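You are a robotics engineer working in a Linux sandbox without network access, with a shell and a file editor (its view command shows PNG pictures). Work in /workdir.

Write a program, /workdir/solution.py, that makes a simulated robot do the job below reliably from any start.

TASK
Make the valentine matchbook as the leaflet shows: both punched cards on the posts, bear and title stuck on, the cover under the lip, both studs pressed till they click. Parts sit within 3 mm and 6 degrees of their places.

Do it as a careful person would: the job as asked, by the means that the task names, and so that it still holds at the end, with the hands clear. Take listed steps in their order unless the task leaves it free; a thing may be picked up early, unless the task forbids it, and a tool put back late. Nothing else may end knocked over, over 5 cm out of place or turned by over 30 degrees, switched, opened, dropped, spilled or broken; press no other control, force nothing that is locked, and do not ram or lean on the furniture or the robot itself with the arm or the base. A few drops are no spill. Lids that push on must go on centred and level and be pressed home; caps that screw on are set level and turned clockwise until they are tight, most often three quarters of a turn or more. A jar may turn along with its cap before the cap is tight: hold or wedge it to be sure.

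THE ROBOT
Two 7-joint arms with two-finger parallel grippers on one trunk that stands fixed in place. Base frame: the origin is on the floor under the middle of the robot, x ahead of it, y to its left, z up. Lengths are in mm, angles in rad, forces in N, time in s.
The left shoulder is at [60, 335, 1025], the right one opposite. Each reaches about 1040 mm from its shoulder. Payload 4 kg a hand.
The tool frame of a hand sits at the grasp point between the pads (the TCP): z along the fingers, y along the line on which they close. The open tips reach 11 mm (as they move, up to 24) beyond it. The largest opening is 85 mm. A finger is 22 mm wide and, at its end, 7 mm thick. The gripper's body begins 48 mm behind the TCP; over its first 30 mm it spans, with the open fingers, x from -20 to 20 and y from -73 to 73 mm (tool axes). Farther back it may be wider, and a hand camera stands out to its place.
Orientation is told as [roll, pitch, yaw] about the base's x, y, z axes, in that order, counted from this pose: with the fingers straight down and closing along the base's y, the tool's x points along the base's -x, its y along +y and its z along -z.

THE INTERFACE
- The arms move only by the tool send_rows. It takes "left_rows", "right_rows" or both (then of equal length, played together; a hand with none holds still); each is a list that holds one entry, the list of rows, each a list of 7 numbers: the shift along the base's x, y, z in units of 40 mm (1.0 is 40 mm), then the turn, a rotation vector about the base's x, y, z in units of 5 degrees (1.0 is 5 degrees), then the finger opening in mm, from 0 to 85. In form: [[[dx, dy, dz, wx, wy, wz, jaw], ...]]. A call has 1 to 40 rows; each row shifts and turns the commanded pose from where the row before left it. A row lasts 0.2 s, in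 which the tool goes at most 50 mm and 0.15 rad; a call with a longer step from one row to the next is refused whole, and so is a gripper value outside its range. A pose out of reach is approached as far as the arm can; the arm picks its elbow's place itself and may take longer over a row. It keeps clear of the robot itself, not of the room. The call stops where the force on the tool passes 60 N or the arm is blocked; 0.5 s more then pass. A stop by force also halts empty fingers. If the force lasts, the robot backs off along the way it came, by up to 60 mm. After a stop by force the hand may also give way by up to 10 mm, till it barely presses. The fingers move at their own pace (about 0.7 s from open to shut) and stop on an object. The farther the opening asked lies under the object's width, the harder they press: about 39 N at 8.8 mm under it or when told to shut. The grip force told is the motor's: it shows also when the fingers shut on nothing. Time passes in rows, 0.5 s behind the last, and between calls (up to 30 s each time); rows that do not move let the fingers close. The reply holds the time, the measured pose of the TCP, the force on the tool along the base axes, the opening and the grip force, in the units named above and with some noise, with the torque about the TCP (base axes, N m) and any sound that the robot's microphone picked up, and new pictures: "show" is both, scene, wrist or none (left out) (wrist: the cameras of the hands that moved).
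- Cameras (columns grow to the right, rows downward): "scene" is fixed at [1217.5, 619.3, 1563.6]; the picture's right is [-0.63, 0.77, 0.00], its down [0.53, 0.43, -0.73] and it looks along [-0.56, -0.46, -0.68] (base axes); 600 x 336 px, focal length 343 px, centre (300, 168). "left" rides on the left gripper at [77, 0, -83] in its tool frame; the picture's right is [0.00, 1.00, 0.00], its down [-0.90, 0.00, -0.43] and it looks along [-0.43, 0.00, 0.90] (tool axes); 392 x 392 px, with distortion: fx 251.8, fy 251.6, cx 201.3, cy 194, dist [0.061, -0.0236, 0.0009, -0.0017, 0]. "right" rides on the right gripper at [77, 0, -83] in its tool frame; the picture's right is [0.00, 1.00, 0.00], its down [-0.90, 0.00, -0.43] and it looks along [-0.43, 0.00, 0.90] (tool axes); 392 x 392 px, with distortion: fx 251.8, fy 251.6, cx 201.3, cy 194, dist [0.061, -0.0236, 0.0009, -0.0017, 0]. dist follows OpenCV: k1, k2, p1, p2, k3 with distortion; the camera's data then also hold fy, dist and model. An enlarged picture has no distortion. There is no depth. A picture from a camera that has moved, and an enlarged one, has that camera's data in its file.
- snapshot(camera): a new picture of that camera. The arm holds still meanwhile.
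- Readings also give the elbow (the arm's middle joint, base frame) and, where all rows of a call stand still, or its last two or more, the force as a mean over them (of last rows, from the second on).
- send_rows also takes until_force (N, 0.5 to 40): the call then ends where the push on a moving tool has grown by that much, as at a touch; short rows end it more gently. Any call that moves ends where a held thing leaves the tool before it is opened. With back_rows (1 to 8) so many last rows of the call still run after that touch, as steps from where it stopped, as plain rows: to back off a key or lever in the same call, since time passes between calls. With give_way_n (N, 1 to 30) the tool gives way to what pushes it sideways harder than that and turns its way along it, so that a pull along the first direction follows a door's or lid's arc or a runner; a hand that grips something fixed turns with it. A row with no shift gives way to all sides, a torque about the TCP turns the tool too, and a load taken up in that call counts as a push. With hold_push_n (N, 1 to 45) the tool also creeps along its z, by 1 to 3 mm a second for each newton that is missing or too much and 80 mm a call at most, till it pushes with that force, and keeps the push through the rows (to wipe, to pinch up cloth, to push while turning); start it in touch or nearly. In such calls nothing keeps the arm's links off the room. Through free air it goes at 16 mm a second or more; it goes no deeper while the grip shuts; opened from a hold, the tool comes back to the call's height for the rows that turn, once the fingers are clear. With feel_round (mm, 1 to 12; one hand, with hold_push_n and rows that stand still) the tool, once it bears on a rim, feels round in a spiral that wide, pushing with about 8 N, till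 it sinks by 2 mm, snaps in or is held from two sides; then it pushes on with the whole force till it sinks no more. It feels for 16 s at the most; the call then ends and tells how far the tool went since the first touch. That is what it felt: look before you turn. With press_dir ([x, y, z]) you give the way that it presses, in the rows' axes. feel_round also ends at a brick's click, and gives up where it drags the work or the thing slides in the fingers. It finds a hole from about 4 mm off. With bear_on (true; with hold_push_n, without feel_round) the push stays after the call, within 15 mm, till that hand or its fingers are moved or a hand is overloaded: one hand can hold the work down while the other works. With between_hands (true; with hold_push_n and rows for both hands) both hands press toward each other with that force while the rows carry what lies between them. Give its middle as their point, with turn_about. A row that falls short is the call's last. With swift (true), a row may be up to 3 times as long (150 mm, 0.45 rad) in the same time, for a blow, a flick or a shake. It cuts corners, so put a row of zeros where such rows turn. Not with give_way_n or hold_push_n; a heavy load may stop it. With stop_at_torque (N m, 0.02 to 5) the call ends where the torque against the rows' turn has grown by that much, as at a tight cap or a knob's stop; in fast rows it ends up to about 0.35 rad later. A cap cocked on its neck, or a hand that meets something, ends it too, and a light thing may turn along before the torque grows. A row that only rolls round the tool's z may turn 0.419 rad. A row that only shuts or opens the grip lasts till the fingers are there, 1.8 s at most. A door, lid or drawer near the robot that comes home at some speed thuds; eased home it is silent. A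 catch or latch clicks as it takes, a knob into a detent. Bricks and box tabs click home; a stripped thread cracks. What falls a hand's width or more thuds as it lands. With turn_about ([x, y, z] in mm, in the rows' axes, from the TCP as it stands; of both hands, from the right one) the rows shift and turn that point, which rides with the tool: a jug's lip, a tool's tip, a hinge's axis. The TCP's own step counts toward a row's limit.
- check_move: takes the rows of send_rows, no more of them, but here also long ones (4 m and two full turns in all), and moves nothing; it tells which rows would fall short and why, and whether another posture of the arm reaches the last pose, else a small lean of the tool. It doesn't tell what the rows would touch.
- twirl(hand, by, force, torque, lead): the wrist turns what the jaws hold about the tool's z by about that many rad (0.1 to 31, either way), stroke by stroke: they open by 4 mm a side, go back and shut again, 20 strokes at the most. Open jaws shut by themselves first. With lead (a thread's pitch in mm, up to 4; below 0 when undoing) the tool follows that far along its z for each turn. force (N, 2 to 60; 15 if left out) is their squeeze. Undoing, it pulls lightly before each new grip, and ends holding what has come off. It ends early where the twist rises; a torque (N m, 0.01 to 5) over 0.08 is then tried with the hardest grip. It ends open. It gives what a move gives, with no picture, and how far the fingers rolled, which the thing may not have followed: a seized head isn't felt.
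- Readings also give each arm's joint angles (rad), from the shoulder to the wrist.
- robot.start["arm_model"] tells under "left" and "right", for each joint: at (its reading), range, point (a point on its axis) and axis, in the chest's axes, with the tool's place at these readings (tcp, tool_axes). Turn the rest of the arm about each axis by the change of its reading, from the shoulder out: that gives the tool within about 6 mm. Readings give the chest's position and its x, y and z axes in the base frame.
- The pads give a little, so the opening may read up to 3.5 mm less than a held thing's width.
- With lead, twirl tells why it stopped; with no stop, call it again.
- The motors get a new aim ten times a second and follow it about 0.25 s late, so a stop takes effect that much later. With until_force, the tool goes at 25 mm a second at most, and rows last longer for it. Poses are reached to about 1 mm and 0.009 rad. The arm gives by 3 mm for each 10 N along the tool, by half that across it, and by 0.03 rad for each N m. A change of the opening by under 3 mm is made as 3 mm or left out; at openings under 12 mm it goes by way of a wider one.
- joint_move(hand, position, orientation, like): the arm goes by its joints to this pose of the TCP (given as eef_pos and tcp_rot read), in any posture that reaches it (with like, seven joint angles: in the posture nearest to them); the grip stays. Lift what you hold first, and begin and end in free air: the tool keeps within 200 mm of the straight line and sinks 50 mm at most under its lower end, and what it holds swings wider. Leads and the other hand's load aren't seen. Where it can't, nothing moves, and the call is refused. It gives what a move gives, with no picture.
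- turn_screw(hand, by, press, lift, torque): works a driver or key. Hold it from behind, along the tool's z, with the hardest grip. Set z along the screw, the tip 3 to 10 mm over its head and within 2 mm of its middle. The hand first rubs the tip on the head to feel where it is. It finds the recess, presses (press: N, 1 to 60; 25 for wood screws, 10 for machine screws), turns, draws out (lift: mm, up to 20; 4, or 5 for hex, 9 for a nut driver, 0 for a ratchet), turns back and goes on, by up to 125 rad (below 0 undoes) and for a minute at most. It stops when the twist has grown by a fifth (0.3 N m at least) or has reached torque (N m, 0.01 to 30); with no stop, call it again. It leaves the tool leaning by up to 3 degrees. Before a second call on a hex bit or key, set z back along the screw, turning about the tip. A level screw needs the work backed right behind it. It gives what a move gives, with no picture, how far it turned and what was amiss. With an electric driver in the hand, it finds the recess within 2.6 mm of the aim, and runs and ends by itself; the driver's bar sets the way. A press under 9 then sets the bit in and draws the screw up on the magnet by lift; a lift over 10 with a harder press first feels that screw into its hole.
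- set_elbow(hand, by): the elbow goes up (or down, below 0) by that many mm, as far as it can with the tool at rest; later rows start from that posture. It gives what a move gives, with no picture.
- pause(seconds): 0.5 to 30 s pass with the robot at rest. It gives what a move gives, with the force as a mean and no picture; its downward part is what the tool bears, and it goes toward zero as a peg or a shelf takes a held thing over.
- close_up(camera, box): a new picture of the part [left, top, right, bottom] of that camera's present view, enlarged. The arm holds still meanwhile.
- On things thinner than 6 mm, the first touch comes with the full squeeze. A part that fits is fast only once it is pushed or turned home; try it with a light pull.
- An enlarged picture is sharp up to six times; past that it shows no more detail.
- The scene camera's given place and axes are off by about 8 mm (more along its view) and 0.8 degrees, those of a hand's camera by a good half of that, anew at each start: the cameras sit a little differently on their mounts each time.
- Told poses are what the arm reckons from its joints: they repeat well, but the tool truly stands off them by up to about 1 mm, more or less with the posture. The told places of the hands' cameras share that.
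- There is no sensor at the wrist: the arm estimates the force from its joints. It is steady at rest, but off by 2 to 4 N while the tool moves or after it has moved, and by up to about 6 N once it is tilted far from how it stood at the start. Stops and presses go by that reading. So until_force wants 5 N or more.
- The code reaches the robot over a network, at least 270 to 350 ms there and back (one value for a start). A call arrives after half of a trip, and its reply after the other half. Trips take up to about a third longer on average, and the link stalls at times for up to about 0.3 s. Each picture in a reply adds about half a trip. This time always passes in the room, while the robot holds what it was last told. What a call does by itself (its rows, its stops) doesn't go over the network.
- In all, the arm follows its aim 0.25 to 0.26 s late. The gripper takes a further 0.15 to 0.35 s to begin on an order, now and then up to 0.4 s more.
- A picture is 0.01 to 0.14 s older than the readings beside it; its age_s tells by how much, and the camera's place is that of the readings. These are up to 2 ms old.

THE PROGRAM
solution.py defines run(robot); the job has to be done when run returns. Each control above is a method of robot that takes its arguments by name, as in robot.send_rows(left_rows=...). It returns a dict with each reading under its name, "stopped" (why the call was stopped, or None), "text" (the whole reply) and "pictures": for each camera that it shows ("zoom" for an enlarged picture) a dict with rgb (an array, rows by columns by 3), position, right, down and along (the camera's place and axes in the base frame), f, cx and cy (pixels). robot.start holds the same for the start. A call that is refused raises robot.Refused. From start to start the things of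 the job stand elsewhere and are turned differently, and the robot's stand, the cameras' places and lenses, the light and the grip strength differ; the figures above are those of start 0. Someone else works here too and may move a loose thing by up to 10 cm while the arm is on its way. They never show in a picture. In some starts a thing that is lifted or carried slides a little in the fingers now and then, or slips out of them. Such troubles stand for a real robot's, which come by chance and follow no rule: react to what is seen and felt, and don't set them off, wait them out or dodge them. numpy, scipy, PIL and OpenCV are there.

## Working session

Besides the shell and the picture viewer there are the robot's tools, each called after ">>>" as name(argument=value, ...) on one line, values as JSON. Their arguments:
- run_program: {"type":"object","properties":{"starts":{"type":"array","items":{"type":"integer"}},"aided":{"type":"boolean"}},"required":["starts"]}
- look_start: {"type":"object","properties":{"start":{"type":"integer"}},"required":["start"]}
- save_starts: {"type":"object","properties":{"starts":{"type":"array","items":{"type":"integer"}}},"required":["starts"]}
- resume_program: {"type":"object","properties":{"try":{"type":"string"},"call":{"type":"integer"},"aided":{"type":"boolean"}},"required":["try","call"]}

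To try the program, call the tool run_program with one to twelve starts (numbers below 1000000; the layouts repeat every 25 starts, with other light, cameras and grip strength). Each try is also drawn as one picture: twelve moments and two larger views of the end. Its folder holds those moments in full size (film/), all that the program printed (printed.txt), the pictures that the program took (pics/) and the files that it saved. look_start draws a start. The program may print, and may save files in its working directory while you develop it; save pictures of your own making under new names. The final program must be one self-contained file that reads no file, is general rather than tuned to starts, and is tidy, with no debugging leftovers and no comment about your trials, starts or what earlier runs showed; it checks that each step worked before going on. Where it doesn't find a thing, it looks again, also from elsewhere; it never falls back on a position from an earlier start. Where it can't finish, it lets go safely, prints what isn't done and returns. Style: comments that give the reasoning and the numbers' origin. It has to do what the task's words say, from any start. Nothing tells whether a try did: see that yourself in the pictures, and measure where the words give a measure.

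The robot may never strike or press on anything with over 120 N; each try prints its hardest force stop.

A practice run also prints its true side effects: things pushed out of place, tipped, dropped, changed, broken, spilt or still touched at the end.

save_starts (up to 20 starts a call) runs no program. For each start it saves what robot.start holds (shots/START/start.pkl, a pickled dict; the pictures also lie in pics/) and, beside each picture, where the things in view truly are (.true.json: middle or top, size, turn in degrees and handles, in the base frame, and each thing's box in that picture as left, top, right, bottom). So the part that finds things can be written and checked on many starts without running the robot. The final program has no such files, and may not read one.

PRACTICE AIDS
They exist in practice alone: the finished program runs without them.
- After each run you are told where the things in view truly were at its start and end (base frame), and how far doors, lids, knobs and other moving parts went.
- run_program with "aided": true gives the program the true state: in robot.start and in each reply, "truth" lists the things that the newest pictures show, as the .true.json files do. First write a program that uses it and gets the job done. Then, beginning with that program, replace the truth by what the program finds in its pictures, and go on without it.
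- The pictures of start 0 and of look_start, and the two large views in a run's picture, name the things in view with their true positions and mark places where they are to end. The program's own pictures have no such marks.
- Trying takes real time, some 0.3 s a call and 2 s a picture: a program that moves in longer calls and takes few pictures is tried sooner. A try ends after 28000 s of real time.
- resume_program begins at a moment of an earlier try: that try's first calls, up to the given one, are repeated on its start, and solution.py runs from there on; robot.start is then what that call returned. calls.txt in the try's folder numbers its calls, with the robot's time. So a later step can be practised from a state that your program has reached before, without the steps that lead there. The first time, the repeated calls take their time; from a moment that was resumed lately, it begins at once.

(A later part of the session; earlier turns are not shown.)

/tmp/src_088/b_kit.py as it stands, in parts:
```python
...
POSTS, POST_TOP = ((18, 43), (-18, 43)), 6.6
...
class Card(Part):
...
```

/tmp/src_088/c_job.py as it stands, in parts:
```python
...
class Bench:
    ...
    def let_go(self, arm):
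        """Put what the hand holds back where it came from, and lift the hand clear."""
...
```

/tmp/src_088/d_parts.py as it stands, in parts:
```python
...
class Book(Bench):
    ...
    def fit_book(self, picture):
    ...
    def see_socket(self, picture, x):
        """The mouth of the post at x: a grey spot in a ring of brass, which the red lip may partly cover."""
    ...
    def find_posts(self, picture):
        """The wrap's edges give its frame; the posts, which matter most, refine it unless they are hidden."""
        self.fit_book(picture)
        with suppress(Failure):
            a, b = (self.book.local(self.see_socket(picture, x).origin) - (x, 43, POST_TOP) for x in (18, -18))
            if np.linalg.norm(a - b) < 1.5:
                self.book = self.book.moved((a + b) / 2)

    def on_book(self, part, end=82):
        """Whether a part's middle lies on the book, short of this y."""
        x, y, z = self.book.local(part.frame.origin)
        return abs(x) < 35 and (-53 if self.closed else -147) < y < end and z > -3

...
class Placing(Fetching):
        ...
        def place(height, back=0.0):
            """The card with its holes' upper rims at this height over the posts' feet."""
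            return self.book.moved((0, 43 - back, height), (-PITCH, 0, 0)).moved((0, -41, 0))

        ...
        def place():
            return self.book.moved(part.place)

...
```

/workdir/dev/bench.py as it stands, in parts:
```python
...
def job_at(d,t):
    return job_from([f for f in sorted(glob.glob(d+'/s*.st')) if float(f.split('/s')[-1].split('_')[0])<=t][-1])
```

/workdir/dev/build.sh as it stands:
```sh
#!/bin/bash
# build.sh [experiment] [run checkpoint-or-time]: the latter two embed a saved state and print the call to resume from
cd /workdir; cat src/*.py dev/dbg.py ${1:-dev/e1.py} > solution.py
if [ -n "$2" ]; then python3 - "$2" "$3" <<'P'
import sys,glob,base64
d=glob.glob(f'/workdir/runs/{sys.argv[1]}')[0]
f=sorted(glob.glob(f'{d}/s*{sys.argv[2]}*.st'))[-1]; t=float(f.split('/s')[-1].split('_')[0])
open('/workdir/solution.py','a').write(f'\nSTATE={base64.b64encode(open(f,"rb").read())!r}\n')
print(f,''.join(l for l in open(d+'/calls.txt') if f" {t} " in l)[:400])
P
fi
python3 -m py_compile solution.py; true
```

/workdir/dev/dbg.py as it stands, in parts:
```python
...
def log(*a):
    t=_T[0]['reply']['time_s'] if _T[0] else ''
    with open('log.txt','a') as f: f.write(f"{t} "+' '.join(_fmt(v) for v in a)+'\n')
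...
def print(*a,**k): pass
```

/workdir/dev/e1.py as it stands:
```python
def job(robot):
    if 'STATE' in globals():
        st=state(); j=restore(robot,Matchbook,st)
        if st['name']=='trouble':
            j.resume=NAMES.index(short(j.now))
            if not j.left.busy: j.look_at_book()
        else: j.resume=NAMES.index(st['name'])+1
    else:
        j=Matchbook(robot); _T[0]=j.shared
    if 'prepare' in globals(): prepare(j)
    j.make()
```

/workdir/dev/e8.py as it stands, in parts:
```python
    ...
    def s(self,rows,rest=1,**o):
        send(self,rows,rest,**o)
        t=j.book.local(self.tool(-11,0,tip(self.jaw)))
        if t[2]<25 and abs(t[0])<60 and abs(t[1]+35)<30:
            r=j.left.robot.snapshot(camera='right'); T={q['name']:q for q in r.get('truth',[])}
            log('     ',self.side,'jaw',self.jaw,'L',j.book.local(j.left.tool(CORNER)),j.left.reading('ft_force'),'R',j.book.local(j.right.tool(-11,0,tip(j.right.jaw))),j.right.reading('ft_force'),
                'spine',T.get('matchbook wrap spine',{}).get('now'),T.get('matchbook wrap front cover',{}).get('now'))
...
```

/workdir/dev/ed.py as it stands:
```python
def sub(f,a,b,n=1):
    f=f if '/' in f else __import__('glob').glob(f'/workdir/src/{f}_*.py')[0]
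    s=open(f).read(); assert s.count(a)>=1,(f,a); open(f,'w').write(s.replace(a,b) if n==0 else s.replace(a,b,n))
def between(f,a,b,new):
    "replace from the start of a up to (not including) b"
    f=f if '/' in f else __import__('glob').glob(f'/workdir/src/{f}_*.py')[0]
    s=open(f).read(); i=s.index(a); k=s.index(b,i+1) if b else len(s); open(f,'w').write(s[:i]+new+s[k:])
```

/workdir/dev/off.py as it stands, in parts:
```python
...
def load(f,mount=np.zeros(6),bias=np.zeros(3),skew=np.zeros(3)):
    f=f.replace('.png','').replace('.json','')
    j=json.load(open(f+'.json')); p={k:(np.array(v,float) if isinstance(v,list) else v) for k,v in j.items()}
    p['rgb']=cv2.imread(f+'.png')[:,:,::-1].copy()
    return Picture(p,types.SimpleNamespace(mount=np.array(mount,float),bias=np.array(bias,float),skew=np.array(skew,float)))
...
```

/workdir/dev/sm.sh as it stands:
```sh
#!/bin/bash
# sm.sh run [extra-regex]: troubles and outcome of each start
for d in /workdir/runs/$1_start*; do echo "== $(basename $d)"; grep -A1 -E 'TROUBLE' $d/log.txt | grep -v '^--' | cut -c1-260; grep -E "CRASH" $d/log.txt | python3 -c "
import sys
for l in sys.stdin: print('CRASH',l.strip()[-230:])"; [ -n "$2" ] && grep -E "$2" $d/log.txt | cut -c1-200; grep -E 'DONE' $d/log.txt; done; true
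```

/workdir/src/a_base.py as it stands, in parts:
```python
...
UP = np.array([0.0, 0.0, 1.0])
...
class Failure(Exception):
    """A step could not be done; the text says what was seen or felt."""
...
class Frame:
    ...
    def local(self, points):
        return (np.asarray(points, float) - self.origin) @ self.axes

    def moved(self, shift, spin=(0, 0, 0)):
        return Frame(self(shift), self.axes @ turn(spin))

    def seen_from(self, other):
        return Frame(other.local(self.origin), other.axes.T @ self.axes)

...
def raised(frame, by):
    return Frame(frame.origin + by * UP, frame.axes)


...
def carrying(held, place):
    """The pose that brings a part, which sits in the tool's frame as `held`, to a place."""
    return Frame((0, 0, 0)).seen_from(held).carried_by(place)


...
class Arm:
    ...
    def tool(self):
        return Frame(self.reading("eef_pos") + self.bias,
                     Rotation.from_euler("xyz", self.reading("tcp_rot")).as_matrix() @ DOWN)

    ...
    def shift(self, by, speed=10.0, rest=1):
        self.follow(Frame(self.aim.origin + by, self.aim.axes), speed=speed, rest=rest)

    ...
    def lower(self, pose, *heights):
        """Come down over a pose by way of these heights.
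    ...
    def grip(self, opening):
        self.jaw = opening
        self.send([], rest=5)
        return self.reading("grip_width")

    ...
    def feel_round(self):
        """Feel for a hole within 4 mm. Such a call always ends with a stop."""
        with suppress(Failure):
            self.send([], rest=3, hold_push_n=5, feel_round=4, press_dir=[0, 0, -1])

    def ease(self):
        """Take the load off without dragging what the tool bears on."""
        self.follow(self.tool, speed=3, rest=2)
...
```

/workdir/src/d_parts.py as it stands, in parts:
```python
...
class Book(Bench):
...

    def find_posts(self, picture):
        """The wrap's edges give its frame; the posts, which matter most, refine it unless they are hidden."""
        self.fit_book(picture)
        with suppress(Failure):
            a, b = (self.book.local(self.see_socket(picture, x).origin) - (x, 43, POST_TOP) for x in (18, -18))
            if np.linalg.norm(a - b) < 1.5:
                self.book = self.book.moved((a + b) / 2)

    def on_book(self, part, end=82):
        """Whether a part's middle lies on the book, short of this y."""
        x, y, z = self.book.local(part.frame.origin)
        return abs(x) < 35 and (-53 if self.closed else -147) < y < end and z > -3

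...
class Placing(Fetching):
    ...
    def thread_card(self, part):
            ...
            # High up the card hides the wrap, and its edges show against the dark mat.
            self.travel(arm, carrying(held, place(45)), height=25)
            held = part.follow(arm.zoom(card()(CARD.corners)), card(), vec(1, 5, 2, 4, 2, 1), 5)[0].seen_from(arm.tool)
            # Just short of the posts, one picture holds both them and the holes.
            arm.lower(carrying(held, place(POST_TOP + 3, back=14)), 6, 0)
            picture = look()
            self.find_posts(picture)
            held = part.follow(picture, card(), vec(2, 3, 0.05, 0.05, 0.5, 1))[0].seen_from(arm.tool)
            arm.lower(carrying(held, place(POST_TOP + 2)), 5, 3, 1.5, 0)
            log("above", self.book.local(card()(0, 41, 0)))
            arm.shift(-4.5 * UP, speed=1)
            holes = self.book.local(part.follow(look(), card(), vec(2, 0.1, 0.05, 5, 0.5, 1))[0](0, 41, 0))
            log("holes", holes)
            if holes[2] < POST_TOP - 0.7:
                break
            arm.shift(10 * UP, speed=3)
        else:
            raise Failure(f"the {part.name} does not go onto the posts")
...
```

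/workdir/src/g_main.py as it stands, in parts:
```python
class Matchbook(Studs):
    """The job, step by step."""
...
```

```bash
cd /workdir; python3 - <<'P'
import sys; sys.path.insert(0,'dev')
from ed import *
between('d','    def find_posts(self, picture):','    def on_book(','''    def find_posts(self, picture):
        """The wrap's ends may be out of view, so only the posts tell its place along y. Glare may spoil one of them."""
        self.fit_book(picture)
        shifts = []
        for x, y in POSTS:
            with suppress(Failure):
                shifts.append(self.book.local(self.see_socket(picture, x).origin) - (x, y, POST_TOP))
        if not shifts or np.linalg.norm(shifts[0] - shifts[-1]) > 2:
            raise Failure("the posts are not where they should be")
        self.book = self.book.moved(np.mean(shifts, 0))

''')
sub('d','''            arm.lower(carrying(held, place(POST_TOP + 2)), 5, 3, 1.5, 0)
''','''            arm.shift(5 * UP, rest=0)       # had it sagged in the fingers, its edge would push the posts away
            arm.lower(carrying(held, place(POST_TOP + 2)), 6, 3, 1.5, 0)
''')
sub('g','''            with suppress(Failure):
                self.let_go(arm)
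''','''            with suppress(Failure):
                if arm.source is None:
                    arm.grip(max(arm.jaw, 10))      # shut fingers may have caught a flap
                self.let_go(arm)
''')
P
cat > dev/t_posts.py <<'P'
exec(open('/workdir/dev/bench.py').read())
d='/workdir/runs/091_start157'; j=job_at(d,456); a=j.right
for n,dy in ((250,0),(263,-2.9),(263,12),(285,-3),(285,12),(250,-12),(250,-20),(250,10),(250,20),(250,30)):
    p=load(f'{d}/pics/{n}_zoom',a.mount,a.bias,a.skew); j.book=j.board.moved((-.5,dy,0)); print('--',n,dy)
    try: j.find_posts(p); log('ok',j.book.seen_from(j.board))
    except Failure as e: print(e)
P
python3 dev/t_posts.py; python3 - <<'P'
import glob,re,numpy as np
D=[]
for f in sorted(glob.glob('/workdir/runs/0[7-9]*_start*/log.txt')):
    L=[re.match(r'([\d.]+) socket (\[.*?\]) ([-\d.]+)',l) for l in open(f)]
    for a,b in zip(L,L[1:]):
        if a and b and a[1]==b[1]: D.append((np.linalg.norm(np.array(eval(a[2]))-eval(b[2])-(36,0,0)).round(2),f.split('/')[3],a[0],b[0]))
for r in sorted(D)[-8:]: print(r)
print(len(D))
P
```

```text
-- 250 0
book <[-0.61, 0.67, -0.53] y0.02 t0.0> 73
socket [17.9, 42.9, 6.6] 0.10
socket [-17.9, 42.9, 6.6] 0.08
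ok <[-0.61, 0.57, 0.0] y0.02 t0.0>
-- 263 -2.9
book <[-1.17, -2.87, -0.36] y-0.14 t0.0> 49
socket [17.0, 42.4, 6.6] 0.01
socket [-22.0, 44.8, 6.6] 0.00
the posts are not where they should be
-- 263 12
book <[-0.5, 12.0, 0.0] y0.00 t0.0> 0
the wrap is no longer where it was
-- 285 -3
book <[-0.85, -3.06, -0.42] y-0.14 t0.0> 61
socket [16.3, 43.1, 6.6] 0.00
socket [-25.0, 49.1, 6.6] 0.00
the posts are not where they should be
-- 285 12
book <[-0.82, 11.97, -0.42] y-0.14 t0.0> 60
socket [17.8, 42.8, 6.6] 0.08
socket [-17.8, 42.8, 6.6] 0.12
ok <[-0.82, 11.77, 0.0] y-0.14 t0.0>
-- 250 -12
book <[-0.59, -14.64, -0.51] y0.04 t0.0> 43
socket [19.5, 50.0, 6.6] 0.00
socket [-17.0, 42.1, 6.6] 0.00
the posts are not where they should be
-- 250 -20
book <[-0.6, -21.46, -0.49] y0.01 t0.0> 56
socket [17.4, 49.8, 6.6] 0.00
socket [-17.0, 48.9, 6.6] 0.00
the posts are not where they should be
-- 250 10
book <[-0.5, 10.0, 0.0] y0.00 t0.0> 0
the wrap is no longer where it was
-- 250 20
book <[-0.5, 20.0, 0.0] y0.00 t0.0> 0
the wrap is no longer where it was
-- 250 30
book <[-0.5, 30.0, 0.0] y0.00 t0.0> 0
the wrap is no longer where it was
(np.float64(0.51), '091_start156', '559.2 socket [17.7, 43.3, 6.6] 0.04', '559.2 socket [-17.8, 43.2, 6.6] 0.07')
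(np.float64(0.51), '091_start156', '600.7 socket [17.7, 43.3, 6.6] 0.04', '600.7 socket [-17.8, 43.2, 6.6] 0.07')
(np.float64(0.54), '083_start110', '317.1 socket [17.8, 43.7, 6.6] 0.04', '317.1 socket [-17.7, 43.5, 6.6] 0.09')
(np.float64(0.6), '071_start77', '434.8 socket [17.6, 44.3, 6.6] 0.03', '434.8 socket [-17.8, 44.3, 6.6] 0.06')
(np.float64(0.6), '071_start77', '450.5 socket [17.6, 43.1, 6.6] 0.03', '450.5 socket [-17.8, 43.1, 6.6] 0.05')
(np.float64(0.61), '071_start79', '369.1 socket [17.7, 43.3, 6.6] 0.04', '369.1 socket [-17.7, 43.2, 6.6] 0.08')
(np.float64(0.61), '083_start95', '410.0 socket [17.6, 43.3, 6.6] 0.04', '410.0 socket [-17.8, 43.2, 6.6] 0.07')
(np.float64(4.2), '071_start77', '466.1 socket [14.0, 43.4, 6.6] 0.03', '466.1 socket [-17.8, 43.5, 6.6] 0.05')
137
```

```bash
cd /workdir; python3 - <<'P'
import sys; sys.path.insert(0,'dev')
from ed import *
sub('d','''        if not shifts or np.linalg.norm(shifts[0] - shifts[-1]) > 2:
''','''        shifts = [shift for shift in shifts if abs(shift[0]) < 1.5]     # along x the wrap's sides are right to 0.5 mm
        if not shifts:
''')
P
python3 dev/t_posts.py | grep -v -E '^(book|socket)' | paste - - 
cat > dev/e13.py <<'P'
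J=[None]; N={'blue':0,'pink':0}
_follow=Card.follow
def _f(self,picture,guess,freedom,reach=2):
    frame,share=_follow(self,picture,guess,freedom,reach)
    if reach==5:
        k=self.name.split()[0]; N[k]+=1
        if N[k]==1 and k==MODE[0]: log('TROUBLE forced sag'); frame=raised(frame,MODE[1])
        elif N[k]==1: log('TROUBLE forced book error'); J[0].book=J[0].book.moved((0,MODE[2],0))
    return frame,share
Card.follow=_f
MODE=[]
def prepare(j):
    import random
    J[0]=j; r=random.Random(int(abs(j.right.tool.origin[0])*100))
    MODE[:]=[r.choice(['blue','pink']),r.uniform(3,5),r.choice([-15,-10,12,20])]; log('MODE',MODE)
    steps=j.steps
    j.steps=lambda:[s for s in steps()[:5] if 'stud' not in s[0]]
P
sed -n '/^def job/,$p' dev/e12.py >> dev/e13.py; dev/build.sh dev/e13.py
```

```text
-- 250 0	ok <[-0.61, 0.57, 0.0] y0.02 t0.0>
-- 263 -2.9	the posts are not where they should be
-- 263 12	the wrap is no longer where it was
-- 285 -3	the posts are not where they should be
-- 285 12	ok <[-0.82, 11.77, 0.0] y-0.14 t0.0>
-- 250 -12	the posts are not where they should be
-- 250 -20	the posts are not where they should be
-- 250 10	the wrap is no longer where it was
-- 250 20	the wrap is no longer where it was
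-- 250 30	the wrap is no longer where it was
```

>>> run_program(starts=[157,160,161,162,163,164], aided=true)

```text
start 157: the program ran to its end; ended at 112 s after 45 calls; force stops 0; side effects: none; picture: runs/092_start157/film.png
truly, at the start (base frame, mm): blue punched card middle [725.0, 105.0, 771.0], turned 178.0 degrees; pink punched card middle [725.0, -325.0, 771.0], turned -178.0 degrees; padded bear sticker middle [630.0, 89.0, 771.0], turned -180.0 degrees; padded title sticker middle [630.0, -345.0, 771.0], turned -180.0 degrees; red press stud middle [568.0, 30.0, 758.0], turned -79.0 degrees; red press stud middle [609.0, -179.0, 766.0], turned -145.0 degrees; matchbook leaflet middle [668.0, 439.0, 883.0], turned -91.0 degrees; matchbook wrap front cover middle [690.0, -183.0, 768.0], turned to -0.0 degrees (shut 90.0, open 0.0); matchbook wrap spine middle [690.0, -135.0, 768.0], turned to -0.0 degrees (shut 90.0, open 0.0); matchbook wrap middle [690.0, -80.0, 768.0], turned -180.0 degrees; grey project board middle [685.0, -110.0, 760.0], turned -90.0 degrees; matchbook wrap foot fold middle [690.0, -24.0, 768.0], turned to 0.0 degrees (shut 90.0, open 0.0)
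truly, at the end (base frame, mm): blue punched card middle [725.0, 105.0, 771.0], turned 178.0 degrees; pink punched card middle [725.0, -325.0, 771.0], turned -178.0 degrees; padded bear sticker middle [630.0, 89.0, 771.0], turned 180.0 degrees; padded title sticker middle [630.0, -345.0, 771.0], turned 180.0 degrees; red press stud middle [568.0, 30.0, 758.0], turned -79.0 degrees; red press stud middle [609.0, -179.0, 766.0], turned -145.0 degrees; matchbook leaflet middle [668.0, 439.0, 883.0], turned -91.0 degrees
truly, parts that move: matchbook wrap front cover turns from 90 (shut) to 0 (open) degrees: -0 at the start, -0 to -0 on the way, -0 at the end; matchbook wrap spine turns from 90 (shut) to 0 (open) degrees: -0 at the start, -0 to 0.2 on the way, 0.2 at the end; matchbook wrap foot fold turns from 90 (shut) to 0 (open) degrees: 0 at the start, 0 to 0.1 on the way, 0.1 at the end; matchbook wrap lip turns from 90 (shut) to 0 (open) degrees: 0 at the start, 0 to 0 on the way, 0 at the end

start 160: the program ran to its end; ended at 119 s after 46 calls; force stops 0; side effects: none; picture: runs/092_start160/film.png
truly, at the start (base frame, mm): blue punched card middle [675.0, 155.0, 771.0], turned 178.0 degrees; pink punched card middle [675.0, -275.0, 771.0], turned -178.0 degrees; padded bear sticker middle [580.0, 138.0, 771.0], turned 180.0 degrees; padded title sticker middle [580.0, -295.0, 771.0], turned 180.0 degrees; red press stud middle [543.0, 54.0, 766.0], turned -96.0 degrees; red press stud middle [613.0, 99.0, 766.0], turned 103.0 degrees; matchbook leaflet middle [643.0, 484.0, 883.0], turned -95.0 degrees; matchbook wrap front cover middle [640.0, -133.0, 768.0], turned to -0.0 degrees (shut 90.0, open 0.0); matchbook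 wrap spine middle [640.0, -86.0, 768.0], turned to -0.0 degrees (shut 90.0, open 0.0); matchbook wrap middle [640.0, -30.0, 768.0], turned 180.0 degrees; grey project board middle [635.0, -60.0, 760.0], turned -90.0 degrees; matchbook wrap foot fold middle [640.0, 26.0, 768.0], turned to 0.0 degrees (shut 90.0, open 0.0); matchbook wrap lip middle [640.0, 41.0, 768.0], turned to 0.0 degrees (shut 90.0, open 0.0)
truly, at the end (base frame, mm): blue punched card middle [675.0, 155.0, 771.0], turned 178.0 degrees; pink punched card middle [675.0, -275.0, 771.0], turned -178.0 degrees; padded bear sticker middle [580.0, 138.0, 771.0], turned 180.0 degrees; padded title sticker middle [580.0, -295.0, 771.0], turned 180.0 degrees; red press stud middle [543.0, 54.0, 766.0], turned -96.0 degrees; red press stud middle [613.0, 99.0, 766.0], turned 103.0 degrees; matchbook leaflet middle [643.0, 484.0, 883.0], turned -95.0 degrees
truly, parts that move: matchbook wrap front cover turns from 90 (shut) to 0 (open) degrees: -0 at the start, -0 to -0 on the way, -0 at the end; matchbook wrap spine turns from 90 (shut) to 0 (open) degrees: -0 at the start, -0 to 0.2 on the way, 0.2 at the end; matchbook wrap foot fold turns from 90 (shut) to 0 (open) degrees: 0 at the start, 0 to 0.1 on the way, 0.1 at the end; matchbook wrap lip turns from 90 (shut) to 0 (open) degrees: 0 at the start, 0 to 0 on the way, 0 at the end

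start 161: the program ran to its end; ended at 108 s after 43 calls; force stops 0; side effects: none; picture: runs/092_start161/film.png
truly, at the start (base frame, mm): blue punched card middle [725.0, 105.0, 771.0], turned 178.0 degrees; pink punched card middle [725.0, -325.0, 771.0], turned -178.0 degrees; padded bear sticker middle [630.0, 89.0, 771.0], turned -180.0 degrees; padded title sticker middle [630.0, -345.0, 771.0], turned -180.0 degrees; red press stud middle [769.0, -140.0, 766.0], turned 17.0 degrees; red press stud middle [609.0, -65.0, 766.0], turned -20.0 degrees; matchbook leaflet middle [663.0, 400.0, 883.0], turned -93.0 degrees; matchbook wrap front cover middle [690.0, -183.0, 768.0], turned to -0.0 degrees (shut 90.0, open 0.0); matchbook wrap spine middle [690.0, -135.0, 768.0], turned to -0.0 degrees (shut 90.0, open 0.0); matchbook wrap middle [690.0, -80.0, 768.0], turned -180.0 degrees; grey project board middle [685.0, -110.0, 760.0], turned -90.0 degrees; matchbook wrap lip middle [690.0, -9.0, 768.0], turned to 0.0 degrees (shut 90.0, open 0.0); matchbook wrap foot fold middle [690.0, -24.0, 768.0], turned to 0.0 degrees (shut 90.0, open 0.0)
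truly, at the end (base frame, mm): blue punched card middle [725.0, 105.0, 771.0], turned 178.0 degrees; pink punched card middle [725.0, -325.0, 771.0], turned -178.0 degrees; padded bear sticker middle [630.0, 89.0, 771.0], turned 180.0 degrees; padded title sticker middle [630.0, -345.0, 771.0], turned 180.0 degrees; red press stud middle [769.0, -140.0, 766.0], turned 17.0 degrees; red press stud middle [609.0, -65.0, 766.0], turned -20.0 degrees; matchbook leaflet middle [663.0, 400.0, 883.0], turned -93.0 degrees
truly, parts that move: matchbook wrap front cover turns from 90 (shut) to 0 (open) degrees: -0 at the start, -0 to -0 on the way, -0 at the end; matchbook wrap spine turns from 90 (shut) to 0 (open) degrees: -0 at the start, -0 to 0.2 on the way, 0.2 at the end; matchbook wrap lip turns from 90 (shut) to 0 (open) degrees: 0 at the start, 0 to 0 on the way, 0 at the end; matchbook wrap foot fold turns from 90 (shut) to 0 (open) degrees: 0 at the start, 0 to 0.1 on the way, 0.1 at the end

start 162: the program ran to its end; ended at 106 s after 42 calls; force stops 0; side effects: none; picture: runs/092_start162/film.png
truly, at the start (base frame, mm): blue punched card middle [725.0, 155.0, 771.0], turned 178.0 degrees; pink punched card middle [725.0, -275.0, 771.0], turned -178.0 degrees; padded bear sticker middle [630.0, 139.0, 771.0], turned -180.0 degrees; padded title sticker middle [630.0, -295.0, 771.0], turned -180.0 degrees; red press stud middle [634.0, -9.0, 766.0], turned 163.0 degrees; red press stud middle [758.0, -90.0, 766.0], turned 4.0 degrees; matchbook leaflet middle [675.0, 463.0, 883.0], turned -95.0 degrees; matchbook wrap front cover middle [690.0, -133.0, 768.0], turned to -0.0 degrees (shut 90.0, open 0.0); matchbook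 wrap spine middle [690.0, -85.0, 768.0], turned to -0.0 degrees (shut 90.0, open 0.0); matchbook wrap middle [690.0, -30.0, 768.0], turned -180.0 degrees; grey project board middle [685.0, -60.0, 760.0], turned -90.0 degrees; matchbook wrap foot fold middle [690.0, 26.0, 768.0], turned to 0.0 degrees (shut 90.0, open 0.0); matchbook wrap lip middle [690.0, 41.0, 768.0], turned to 0.0 degrees (shut 90.0, open 0.0)
truly, at the end (base frame, mm): blue punched card middle [725.0, 155.0, 771.0], turned 178.0 degrees; pink punched card middle [725.0, -275.0, 771.0], turned -178.0 degrees; padded bear sticker middle [630.0, 139.0, 771.0], turned 180.0 degrees; padded title sticker middle [630.0, -295.0, 771.0], turned 180.0 degrees; red press stud middle [624.0, 55.0, 765.0], turned 83.0 degrees; red press stud middle [758.0, -90.0, 766.0], turned 4.0 degrees; matchbook leaflet middle [675.0, 463.0, 883.0], turned -95.0 degrees
truly, parts that move: matchbook wrap front cover turns from 90 (shut) to 0 (open) degrees: -0 at the start, -0 to -0 on the way, -0 at the end; matchbook wrap spine turns from 90 (shut) to 0 (open) degrees: -0 at the start, -0 to 0.1 on the way, 0.1 at the end; matchbook wrap foot fold turns from 90 (shut) to 0 (open) degrees: 0 at the start, 0 to 0.1 on the way, 0.1 at the end; matchbook wrap lip turns from 90 (shut) to 0 (open) degrees: 0 at the start, 0 to 0 on the way, 0 at the end

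start 163: the program ran to its end; ended at 105 s after 43 calls; force stops 0; side effects: none; picture: runs/092_start163/film.png
truly, at the start (base frame, mm): blue punched card middle [675.0, 155.0, 771.0], turned 178.0 degrees; pink punched card middle [675.0, -275.0, 771.0], turned -178.0 degrees; padded bear sticker middle [580.0, 138.0, 771.0], turned 180.0 degrees; padded title sticker middle [580.0, -295.0, 771.0], turned 180.0 degrees; red press stud middle [558.0, 25.0, 766.0], turned 20.0 degrees; red press stud middle [575.0, -80.0, 766.0], turned -115.0 degrees; matchbook wrap spine middle [640.0, -86.0, 768.0], turned to -0.0 degrees (shut 90.0, open 0.0); matchbook wrap front cover middle [640.0, -133.0, 768.0], turned to -0.0 degrees (shut 90.0, open 0.0); matchbook wrap middle [640.0, -30.0, 768.0], turned 180.0 degrees; grey project board middle [635.0, -60.0, 760.0], turned -90.0 degrees; matchbook wrap foot fold middle [640.0, 26.0, 768.0], turned to 0.0 degrees (shut 90.0, open 0.0); matchbook wrap lip middle [640.0, 41.0, 768.0], turned to 0.0 degrees (shut 90.0, open 0.0)
truly, at the end (base frame, mm): blue punched card middle [675.0, 155.0, 771.0], turned 178.0 degrees; pink punched card middle [675.0, -275.0, 771.0], turned -178.0 degrees; padded bear sticker middle [580.0, 138.0, 771.0], turned 180.0 degrees; padded title sticker middle [580.0, -295.0, 771.0], turned 180.0 degrees; red press stud middle [558.0, 25.0, 766.0], turned 20.0 degrees; red press stud middle [575.0, -80.0, 766.0], turned -115.0 degrees; matchbook leaflet middle [649.0, 505.0, 883.0], turned -91.0 degrees
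truly, parts that move: matchbook wrap spine turns from 90 (shut) to 0 (open) degrees: -0 at the start, -0 to 0.2 on the way, 0.2 at the end; matchbook wrap front cover turns from 90 (shut) to 0 (open) degrees: -0 at the start, -0 to -0 on the way, 0 at the end; matchbook wrap foot fold turns from 90 (shut) to 0 (open) degrees: 0 at the start, 0 to 0.1 on the way, 0.1 at the end; matchbook wrap lip turns from 90 (shut) to 0 (open) degrees: 0 at the start, 0 to 0 on the way, 0 at the end

start 164: the program ran to its end; ended at 128 s after 50 calls; force stops 0; side effects: none; picture: runs/092_start164/film.png
truly, at the start (base frame, mm): blue punched card middle [725.0, 55.0, 771.0], turned 178.0 degrees; pink punched card middle [725.0, -375.0, 771.0], turned -178.0 degrees; padded bear sticker middle [630.0, 38.0, 771.0], turned 180.0 degrees; padded title sticker middle [630.0, -395.0, 771.0], turned 180.0 degrees; red press stud middle [797.0, -336.0, 758.0], turned -55.0 degrees; red press stud middle [620.0, -85.0, 766.0], turned 143.0 degrees; matchbook wrap front cover middle [690.0, -233.0, 768.0], turned to -0.0 degrees (shut 90.0, open 0.0); matchbook wrap spine middle [690.0, -186.0, 768.0], turned to -0.0 degrees (shut 90.0, open 0.0); grey project board middle [685.0, -160.0, 760.0], turned -90.0 degrees; matchbook wrap middle [690.0, -130.0, 768.0], turned 180.0 degrees
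truly, at the end (base frame, mm): blue punched card middle [725.0, 55.0, 771.0], turned 178.0 degrees; pink punched card middle [725.0, -375.0, 771.0], turned -178.0 degrees; padded bear sticker middle [630.0, 38.0, 771.0], turned 180.0 degrees; padded title sticker middle [630.0, -395.0, 771.0], turned 180.0 degrees; red press stud middle [620.0, -85.0, 766.0], turned 143.0 degrees; matchbook leaflet middle [686.0, 386.0, 883.0], turned -88.0 degrees; matchbook wrap front cover middle [689.0, -234.0, 769.0], turned to -0.0 degrees (shut 90.0, open 0.0)
truly, parts that move: matchbook wrap front cover turns from 90 (shut) to 0 (open) degrees: -0 at the start, -0 to -0 on the way, -0 at the end; matchbook wrap spine turns from 90 (shut) to 0 (open) degrees: -0 at the start, -0 to 0.2 on the way, 0.2 at the end; matchbook wrap lip turns from 90 (shut) to 0 (open) degrees: 0 at the start, 0 to 0 on the way, 0 at the end; matchbook wrap foot fold turns from 90 (shut) to 0 (open) degrees: 0 at the start, 0 to 0.1 on the way, 0.1 at the end
```

```bash
cd /workdir; cat runs/092_start160/log.txt | tail -8 | cut -c1-300; sed -n 84,100p dev/dbg.py; cat dev/e13.py | head -18
```

```text
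90.7 view left 90 <[642.97, -30.08, 766.08] y0.04 t0.1> 0.57
90.7 mount [2.24, 0.78, -3.15, -0.13, -0.01, 0.05] <[640.06, -29.91, 769.27] y0.05 t0.0> rms 0.12
104.0 felt <[640.06, -29.91, 769.27] y0.05 t0.0> 768.86 [0.6, 0.3, 5.6]
105.5 mount [2.24, 0.66, -2.75, -0.13, -0.01, 0.05] <[640.14, -29.93, 768.86] y0.05 t0.0> rms 0.11
111.5 rest left [-54.0, 32.0, -75.0, 76.0, 31.0, 94.0, 74.0]
111.5 CRASH make:1888>checkpoint:1956 AttributeError("Can't get local object 'prepare.<locals>.<lambda>'")
117.6 rest left [-54.0, 32.0, -75.0, 76.0, 31.0, 94.0, 74.0]
119.2 rest right [-51.0, 28.0, -65.0, 76.0, 25.0, 92.0, 79.0]
def run(robot):
    _T[1]=robot.start
    try: job(robot)
    except Exception as e: log('CRASH',where(),repr(e))
_K=[0]
def keep(tag,picture,**kw):
    import pickle; _K[0]+=1; t=_T[0]['reply']['time_s']
    pickle.dump((picture.data,picture.arm.mount,picture.arm.bias,picture.arm.skew,{k:_enc(v) for k,v in kw.items()}),open(f'k{t:06.1f}_{tag}.pkl','wb'))
VERBOSE=False
def print(*a,**k): pass
J=[None]; N={'blue':0,'pink':0}
_follow=Card.follow
def _f(self,picture,guess,freedom,reach=2):
    frame,share=_follow(self,picture,guess,freedom,reach)
    if reach==5:
        k=self.name.split()[0]; N[k]+=1
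        if N[k]==1 and k==MODE[0]: log('TROUBLE forced sag'); frame=raised(frame,MODE[1])
        elif N[k]==1: log('TROUBLE forced book error'); J[0].book=J[0].book.moved((0,MODE[2],0))
    return frame,share
Card.follow=_f
MODE=[]
def prepare(j):
    import random
    J[0]=j; r=random.Random(int(abs(j.right.tool.origin[0])*100))
    MODE[:]=[r.choice(['blue','pink']),r.uniform(3,5),r.choice([-15,-10,12,20])]; log('MODE',MODE)
    steps=j.steps
    j.steps=lambda:[s for s in steps()[:5] if 'stud' not in s[0]]
def job(robot):
```

```bash
cd /workdir; python3 - <<'P'
import sys; sys.path.insert(0,'dev')
from ed import *
sub('dev/e13.py','''    steps=j.steps
    j.steps=lambda:[s for s in steps()[:5] if 'stud' not in s[0]]
''','''    steps=Matchbook.steps
    Matchbook.steps=lambda j:[s for s in steps(j)[:5] if 'stud' not in s[0]]
''')
P
dev/build.sh dev/e13.py
```

```text
(no output)
```

>>> run_program(starts=[157,160,161,162,163,164], aided=true)

```text
start 157: the program ran to its end; ended at 258 s after 139 calls; force stops 0; side effects: none; picture: runs/093_start157/film.png
truly, at the start (base frame, mm): blue punched card middle [725.0, 105.0, 771.0], turned 178.0 degrees; pink punched card middle [725.0, -325.0, 771.0], turned -178.0 degrees; padded bear sticker middle [630.0, 89.0, 771.0], turned -180.0 degrees; padded title sticker middle [630.0, -345.0, 771.0], turned -180.0 degrees; red press stud middle [568.0, 30.0, 758.0], turned -79.0 degrees; red press stud middle [609.0, -179.0, 766.0], turned -145.0 degrees; matchbook leaflet middle [668.0, 439.0, 883.0], turned -91.0 degrees; matchbook wrap front cover middle [690.0, -183.0, 768.0], turned to -0.0 degrees (shut 90.0, open 0.0); matchbook wrap spine middle [690.0, -135.0, 768.0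], turned to -0.0 degrees (shut 90.0, open 0.0); matchbook wrap middle [690.0, -80.0, 768.0], turned -180.0 degrees; grey project board middle [685.0, -110.0, 760.0], turned -90.0 degrees; matchbook wrap foot fold middle [690.0, -24.0, 768.0], turned to 0.0 degrees (shut 90.0, open 0.0)
truly, at the end (base frame, mm): blue punched card middle [690.0, -78.0, 770.0], turned -180.0 degrees; pink punched card middle [690.0, -78.0, 771.0], turned -180.0 degrees; padded bear sticker middle [630.0, 89.0, 771.0], turned 180.0 degrees; padded title sticker middle [630.0, -345.0, 771.0], turned 180.0 degrees; red press stud middle [568.0, 30.0, 758.0], turned -79.0 degrees; red press stud middle [609.0, -179.0, 766.0], turned -145.0 degrees; matchbook leaflet middle [668.0, 439.0, 883.0], turned -91.0 degrees
truly, parts that move: matchbook wrap front cover turns from 90 (shut) to 0 (open) degrees: -0 at the start, -0 to -0 on the way, -0 at the end; matchbook wrap spine turns from 90 (shut) to 0 (open) degrees: -0 at the start, -0 to 0.1 on the way, 0.1 at the end; matchbook wrap foot fold turns from 90 (shut) to 0 (open) degrees: 0 at the start, 0 to 0.7 on the way, 0.7 at the end; matchbook wrap lip turns from 90 (shut) to 0 (open) degrees: 0 at the start, 0 to 0 on the way, 0 at the end

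start 160: the program ran to its end; ended at 311 s after 148 calls; force stops 0; side effects: none; picture: runs/093_start160/film.png
truly, at the start (base frame, mm): blue punched card middle [675.0, 155.0, 771.0], turned 178.0 degrees; pink punched card middle [675.0, -275.0, 771.0], turned -178.0 degrees; padded bear sticker middle [580.0, 138.0, 771.0], turned 180.0 degrees; padded title sticker middle [580.0, -295.0, 771.0], turned 180.0 degrees; red press stud middle [543.0, 54.0, 766.0], turned -96.0 degrees; red press stud middle [613.0, 99.0, 766.0], turned 103.0 degrees; matchbook leaflet middle [643.0, 484.0, 883.0], turned -95.0 degrees; matchbook wrap front cover middle [640.0, -133.0, 768.0], turned to -0.0 degrees (shut 90.0, open 0.0); matchbook wrap spine middle [640.0, -86.0, 768.0], turned to -0.0 degrees (shut 90.0, open 0.0); matchbook wrap middle [640.0, -30.0, 768.0], turned 180.0 degrees; grey project board middle [635.0, -60.0, 760.0], turned -90.0 degrees; matchbook wrap foot fold middle [640.0, 26.0, 768.0], turned to 0.0 degrees (shut 90.0, open 0.0); matchbook wrap lip middle [640.0, 41.0, 768.0], turned to 0.0 degrees (shut 90.0, open 0.0)
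truly, at the end (base frame, mm): blue punched card middle [639.0, -29.0, 770.0], turned -180.0 degrees; pink punched card middle [639.0, -29.0, 771.0], turned -179.0 degrees; padded bear sticker middle [580.0, 138.0, 771.0], turned 180.0 degrees; padded title sticker middle [580.0, -295.0, 771.0], turned 180.0 degrees; red press stud middle [543.0, 54.0, 766.0], turned -96.0 degrees; red press stud middle [613.0, 99.0, 766.0], turned 103.0 degrees; matchbook leaflet middle [643.0, 484.0, 883.0], turned -95.0 degrees
truly, parts that move: matchbook wrap front cover turns from 90 (shut) to 0 (open) degrees: -0 at the start, -0 to -0 on the way, -0 at the end; matchbook wrap spine turns from 90 (shut) to 0 (open) degrees: -0 at the start, -0 to 0.1 on the way, 0.1 at the end; matchbook wrap foot fold turns from 90 (shut) to 0 (open) degrees: 0 at the start, 0 to 0.9 on the way, 0.9 at the end; matchbook wrap lip turns from 90 (shut) to 0 (open) degrees: 0 at the start, 0 to 0 on the way, 0 at the end

start 161: the program ran to its end; ended at 256 s after 137 calls; force stops 0; side effects: none; picture: runs/093_start161/film.png
truly, at the start (base frame, mm): blue punched card middle [725.0, 105.0, 771.0], turned 178.0 degrees; pink punched card middle [725.0, -325.0, 771.0], turned -178.0 degrees; padded bear sticker middle [630.0, 89.0, 771.0], turned -180.0 degrees; padded title sticker middle [630.0, -345.0, 771.0], turned -180.0 degrees; red press stud middle [769.0, -140.0, 766.0], turned 17.0 degrees; red press stud middle [609.0, -65.0, 766.0], turned -20.0 degrees; matchbook leaflet middle [663.0, 400.0, 883.0], turned -93.0 degrees; matchbook wrap front cover middle [690.0, -183.0, 768.0], turned to -0.0 degrees (shut 90.0, open 0.0); matchbook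 wrap spine middle [690.0, -135.0, 768.0], turned to -0.0 degrees (shut 90.0, open 0.0); matchbook wrap middle [690.0, -80.0, 768.0], turned -180.0 degrees; grey project board middle [685.0, -110.0, 760.0], turned -90.0 degrees; matchbook wrap lip middle [690.0, -9.0, 768.0], turned to 0.0 degrees (shut 90.0, open 0.0); matchbook wrap foot fold middle [690.0, -24.0, 768.0], turned to 0.0 degrees (shut 90.0, open 0.0)
truly, at the end (base frame, mm): blue punched card middle [690.0, -79.0, 770.0], turned 180.0 degrees; pink punched card middle [689.0, -78.0, 771.0], turned 180.0 degrees; padded bear sticker middle [630.0, 89.0, 771.0], turned 180.0 degrees; padded title sticker middle [630.0, -345.0, 771.0], turned 180.0 degrees; red press stud middle [769.0, -140.0, 766.0], turned 17.0 degrees; red press stud middle [609.0, -65.0, 766.0], turned -20.0 degrees; matchbook leaflet middle [663.0, 400.0, 883.0], turned -93.0 degrees
truly, parts that move: matchbook wrap front cover turns from 90 (shut) to 0 (open) degrees: -0 at the start, -0 to -0 on the way, -0 at the end; matchbook wrap spine turns from 90 (shut) to 0 (open) degrees: -0 at the start, -0 to 0.2 on the way, 0.1 at the end; matchbook wrap lip turns from 90 (shut) to 0 (open) degrees: 0 at the start, 0 to 0 on the way, 0 at the end; matchbook wrap foot fold turns from 90 (shut) to 0 (open) degrees: 0 at the start, 0 to 0.1 on the way, 0.1 at the end

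start 162: the program ran to its end; ended at 294 s after 153 calls; force stops 0; side effects: none; picture: runs/093_start162/film.png
truly, at the start (base frame, mm): blue punched card middle [725.0, 155.0, 771.0], turned 178.0 degrees; pink punched card middle [725.0, -275.0, 771.0], turned -178.0 degrees; padded bear sticker middle [630.0, 139.0, 771.0], turned -180.0 degrees; padded title sticker middle [630.0, -295.0, 771.0], turned -180.0 degrees; red press stud middle [634.0, -9.0, 766.0], turned 163.0 degrees; red press stud middle [758.0, -90.0, 766.0], turned 4.0 degrees; matchbook leaflet middle [675.0, 463.0, 883.0], turned -95.0 degrees; matchbook wrap front cover middle [690.0, -133.0, 768.0], turned to -0.0 degrees (shut 90.0, open 0.0); matchbook wrap spine middle [690.0, -85.0, 768.0], turned to -0.0 degrees (shut 90.0, open 0.0); matchbook wrap middle [690.0, -30.0, 768.0], turned -180.0 degrees; grey project board middle [685.0, -60.0, 760.0], turned -90.0 degrees; matchbook wrap foot fold middle [690.0, 26.0, 768.0], turned to 0.0 degrees (shut 90.0, open 0.0); matchbook wrap lip middle [690.0, 41.0, 768.0], turned to 0.0 degrees (shut 90.0, open 0.0)
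truly, at the end (base frame, mm): blue punched card middle [689.0, -27.0, 770.0], turned -180.0 degrees; pink punched card middle [689.0, -27.0, 771.0], turned -180.0 degrees; padded bear sticker middle [630.0, 139.0, 771.0], turned 180.0 degrees; padded title sticker middle [630.0, -295.0, 771.0], turned 180.0 degrees; red press stud middle [634.0, -9.0, 766.0], turned 163.0 degrees; red press stud middle [758.0, -90.0, 766.0], turned 4.0 degrees; matchbook leaflet middle [675.0, 463.0, 883.0], turned -95.0 degrees
truly, parts that move: matchbook wrap front cover turns from 90 (shut) to 0 (open) degrees: -0 at the start, -0.1 to -0 on the way, -0 at the end; matchbook wrap spine turns from 90 (shut) to 0 (open) degrees: -0 at the start, -0 to 0.1 on the way, 0.1 at the end; matchbook wrap foot fold turns from 90 (shut) to 0 (open) degrees: 0 at the start, 0 to 0.3 on the way, 0.3 at the end; matchbook wrap lip turns from 90 (shut) to 0 (open) degrees: 0 at the start, 0 to 0 on the way, -0 at the end

start 163: the program ran to its end; ended at 250 s after 129 calls; force stops 0; side effects: none; picture: runs/093_start163/film.png
truly, at the start (base frame, mm): blue punched card middle [675.0, 155.0, 771.0], turned 178.0 degrees; pink punched card middle [675.0, -275.0, 771.0], turned -178.0 degrees; padded bear sticker middle [580.0, 138.0, 771.0], turned 180.0 degrees; padded title sticker middle [580.0, -295.0, 771.0], turned 180.0 degrees; red press stud middle [558.0, 25.0, 766.0], turned 20.0 degrees; red press stud middle [575.0, -80.0, 766.0], turned -115.0 degrees; matchbook wrap spine middle [640.0, -86.0, 768.0], turned to -0.0 degrees (shut 90.0, open 0.0); matchbook wrap front cover middle [640.0, -133.0, 768.0], turned to -0.0 degrees (shut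 90.0, open 0.0); matchbook wrap middle [640.0, -30.0, 768.0], turned 180.0 degrees; grey project board middle [635.0, -60.0, 760.0], turned -90.0 degrees; matchbook wrap foot fold middle [640.0, 26.0, 768.0], turned to 0.0 degrees (shut 90.0, open 0.0); matchbook wrap lip middle [640.0, 41.0, 768.0], turned to 0.0 degrees (shut 90.0, open 0.0)
truly, at the end (base frame, mm): blue punched card middle [640.0, -28.0, 770.0], turned -180.0 degrees; pink punched card middle [640.0, -27.0, 771.0], turned 180.0 degrees; padded bear sticker middle [580.0, 138.0, 771.0], turned 180.0 degrees; padded title sticker middle [580.0, -295.0, 771.0], turned 180.0 degrees; red press stud middle [558.0, 25.0, 766.0], turned 20.0 degrees; red press stud middle [575.0, -80.0, 766.0], turned -115.0 degrees; matchbook leaflet middle [649.0, 505.0, 883.0], turned -91.0 degrees
truly, parts that move: matchbook wrap spine turns from 90 (shut) to 0 (open) degrees: -0 at the start, -0 to 0.3 on the way, 0.2 at the end; matchbook wrap front cover turns from 90 (shut) to 0 (open) degrees: -0 at the start, -0 to -0 on the way, -0 at the end; matchbook wrap foot fold turns from 90 (shut) to 0 (open) degrees: 0 at the start, 0 to 1 on the way, 1 at the end; matchbook wrap lip turns from 90 (shut) to 0 (open) degrees: 0 at the start, 0 to 0 on the way, 0 at the end

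start 164: the program ran to its end; ended at 275 s after 143 calls; force stops 0; side effects: none; picture: runs/093_start164/film.png
truly, at the start (base frame, mm): blue punched card middle [725.0, 55.0, 771.0], turned 178.0 degrees; pink punched card middle [725.0, -375.0, 771.0], turned -178.0 degrees; padded bear sticker middle [630.0, 38.0, 771.0], turned 180.0 degrees; padded title sticker middle [630.0, -395.0, 771.0], turned 180.0 degrees; red press stud middle [797.0, -336.0, 758.0], turned -55.0 degrees; red press stud middle [620.0, -85.0, 766.0], turned 143.0 degrees; matchbook wrap front cover middle [690.0, -233.0, 768.0], turned to -0.0 degrees (shut 90.0, open 0.0); matchbook wrap spine middle [690.0, -186.0, 768.0], turned to -0.0 degrees (shut 90.0, open 0.0); grey project board middle [685.0, -160.0, 760.0], turned -90.0 degrees; matchbook wrap middle [690.0, -130.0, 768.0], turned 180.0 degrees
truly, at the end (base frame, mm): blue punched card middle [689.0, -129.0, 770.0], turned 180.0 degrees; pink punched card middle [690.0, -128.0, 771.0], turned 180.0 degrees; padded bear sticker middle [630.0, 38.0, 771.0], turned 180.0 degrees; padded title sticker middle [630.0, -395.0, 771.0], turned 180.0 degrees; red press stud middle [620.0, -85.0, 766.0], turned 143.0 degrees; matchbook leaflet middle [686.0, 386.0, 883.0], turned -88.0 degrees; matchbook wrap front cover middle [689.0, -234.0, 769.0], turned to -0.0 degrees (shut 90.0, open 0.0)
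truly, parts that move: matchbook wrap front cover turns from 90 (shut) to 0 (open) degrees: -0 at the start, -0 to -0 on the way, -0 at the end; matchbook wrap spine turns from 90 (shut) to 0 (open) degrees: -0 at the start, -0 to 0.2 on the way, 0.2 at the end; matchbook wrap lip turns from 90 (shut) to 0 (open) degrees: 0 at the start, 0 to 0 on the way, -0 at the end; matchbook wrap foot fold turns from 90 (shut) to 0 (open) degrees: 0 at the start, 0 to 0.9 on the way, 0.9 at the end
```

```bash
cd /workdir; dev/sm.sh 093 'MODE|holes|misplaced' | grep -v TRUE | cut -c1-130
```

```text
== 093_start157
135.4 TROUBLE forced book error
139.6 book <[0.05, 19.95, -0.37] y-0.02 t0.0> 35
139.6 TROUBLE the posts are not where they should be
209.4 TROUBLE forced sag
213.5 book <[-0.05, 0.1, -0.43] y0.01 t0.0> 60
0.0 MODE ['pink', 4.176071358573648, 20]
159.2 misplaced blue card <[35.2, 184.14, 0.24] y-2.26 t0.4>
188.8 holes [-0.16, 43.28, 5.56]
193.3 misplaced blue card <[0.22, -0.08, -0.56] y0.27 t0.4>
222.8 holes [-0.38, 43.15, 11.27]
240.2 holes [-0.19, 43.32, 5.02]
244.9 misplaced pink card <[0.06, 0.51, -0.3] y0.19 t0.2>
== 093_start160
158.7 TROUBLE forced book error
162.6 book <[0.05, -9.99, -0.37] y0.00 t0.0> 61
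162.6 TROUBLE the posts are not where they should be
263.7 TROUBLE forced sag
267.7 book <[0.16, -0.48, -0.47] y0.01 t0.0> 59
0.0 MODE ['pink', 4.775679439653964, -10]
191.7 misplaced blue card <[35.11, 183.08, 0.3] y-2.01 t0.3>
233.4 holes [0.15, 43.41, 4.96]
238.0 misplaced blue card <[0.54, -0.42, -0.36] y-0.01 t0.2>
276.8 holes [-0.12, 42.92, 11.23]
293.4 holes [-0.15, 42.72, 3.99]
298.1 misplaced pink card <[-0.12, 0.11, -0.52] y0.47 t0.5>
== 093_start161
131.8 TROUBLE forced sag
136.0 book <[-0.73, -0.08, -0.38] y0.06 t0.0> 71
182.8 TROUBLE forced book error
187.1 book <[-0.96, -15.26, -0.66] y-0.19 t0.0> 59
187.1 TROUBLE the posts are not where they should be
0.0 MODE ['blue', 4.2117962466198415, -15]
144.9 holes [0.85, 43.58, 7.26]
162.0 holes [0.34, 43.16, 5.16]
166.6 misplaced blue card <[0.38, -0.35, -1.02] y0.21 t0.4>
207.2 misplaced pink card <[36.32, -246.51, -0.95] y2.47 t0.9>
238.0 holes [-0.19, 43.7, 4.27]
242.4 misplaced pink card <[-0.65, 0.8, -0.62] y-0.18 t0.4>
== 093_start162
144.1 TROUBLE forced sag
148.2 book <[0.04, -0.18, -0.57] y-0.38 t0.0> 90
221.7 TROUBLE forced book error
225.8 book <[-0.14, 11.99, -0.54] y0.11 t0.0> 58
225.8 TROUBLE the posts are not where they should be
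0.0 MODE ['blue', 3.859470921166269, 12]
157.5 holes [1.08, 43.34, 8.23]
174.5 holes [-1.24, 43.51, 8.32]
191.1 holes [-0.39, 42.99, 4.15]
195.9 misplaced blue card <[-0.01, 1.04, -0.27] y0.23 t0.1>
246.1 misplaced pink card <[34.63, -248.06, -0.73] y2.21 t0.7>
276.6 holes [-0.09, 43.34, 3.91]
281.2 misplaced pink card <[-0.14, 0.52, -0.28] y0.28 t0.3>
== 093_start163
142.6 TROUBLE forced book error
146.5 book <[-0.03, -10.05, -0.53] y0.31 t0.0> 64
202.9 TROUBLE forced sag
207.1 book <[0.03, 0.32, -0.53] y0.11 t0.0> 59
0.0 MODE ['pink', 3.5099224690534916, -10]
155.6 holes [0.58, 42.61, 7.92]
172.5 holes [-0.1, 42.81, 3.81]
177.1 misplaced blue card <[-0.29, 0.05, -0.34] y-0.05 t0.3>
215.9 holes [-0.18, 43.32, 10.69]
232.8 holes [-0.03, 43.45, 4.3]
237.3 misplaced pink card <[0.0, 0.74, -0.1] y-0.38 t0.9>
== 093_start164
150.5 TROUBLE forced book error
155.0 book <[0.18, -13.86, -0.45] y0.04 t0.0> 52
155.0 TROUBLE the posts are not where they should be
226.5 TROUBLE forced sag
230.8 book <[0.13, -0.31, -0.54] y-0.09 t0.0> 61
0.0 MODE ['pink', 3.3070683543538806, -15]
175.2 misplaced blue card <[35.23, 183.29, 0.43] y-2.42 t0.7>
205.6 holes [0.0, 42.54, 4.4]
210.1 misplaced blue card <[-0.08, -0.61, -0.46] y-0.05 t0.4>
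240.2 holes [0.63, 43.14, 9.74]
257.3 holes [0.26, 42.86, 4.08]
262.0 misplaced pink card <[0.32, -0.24, -0.31] y0.05 t0.1>
```

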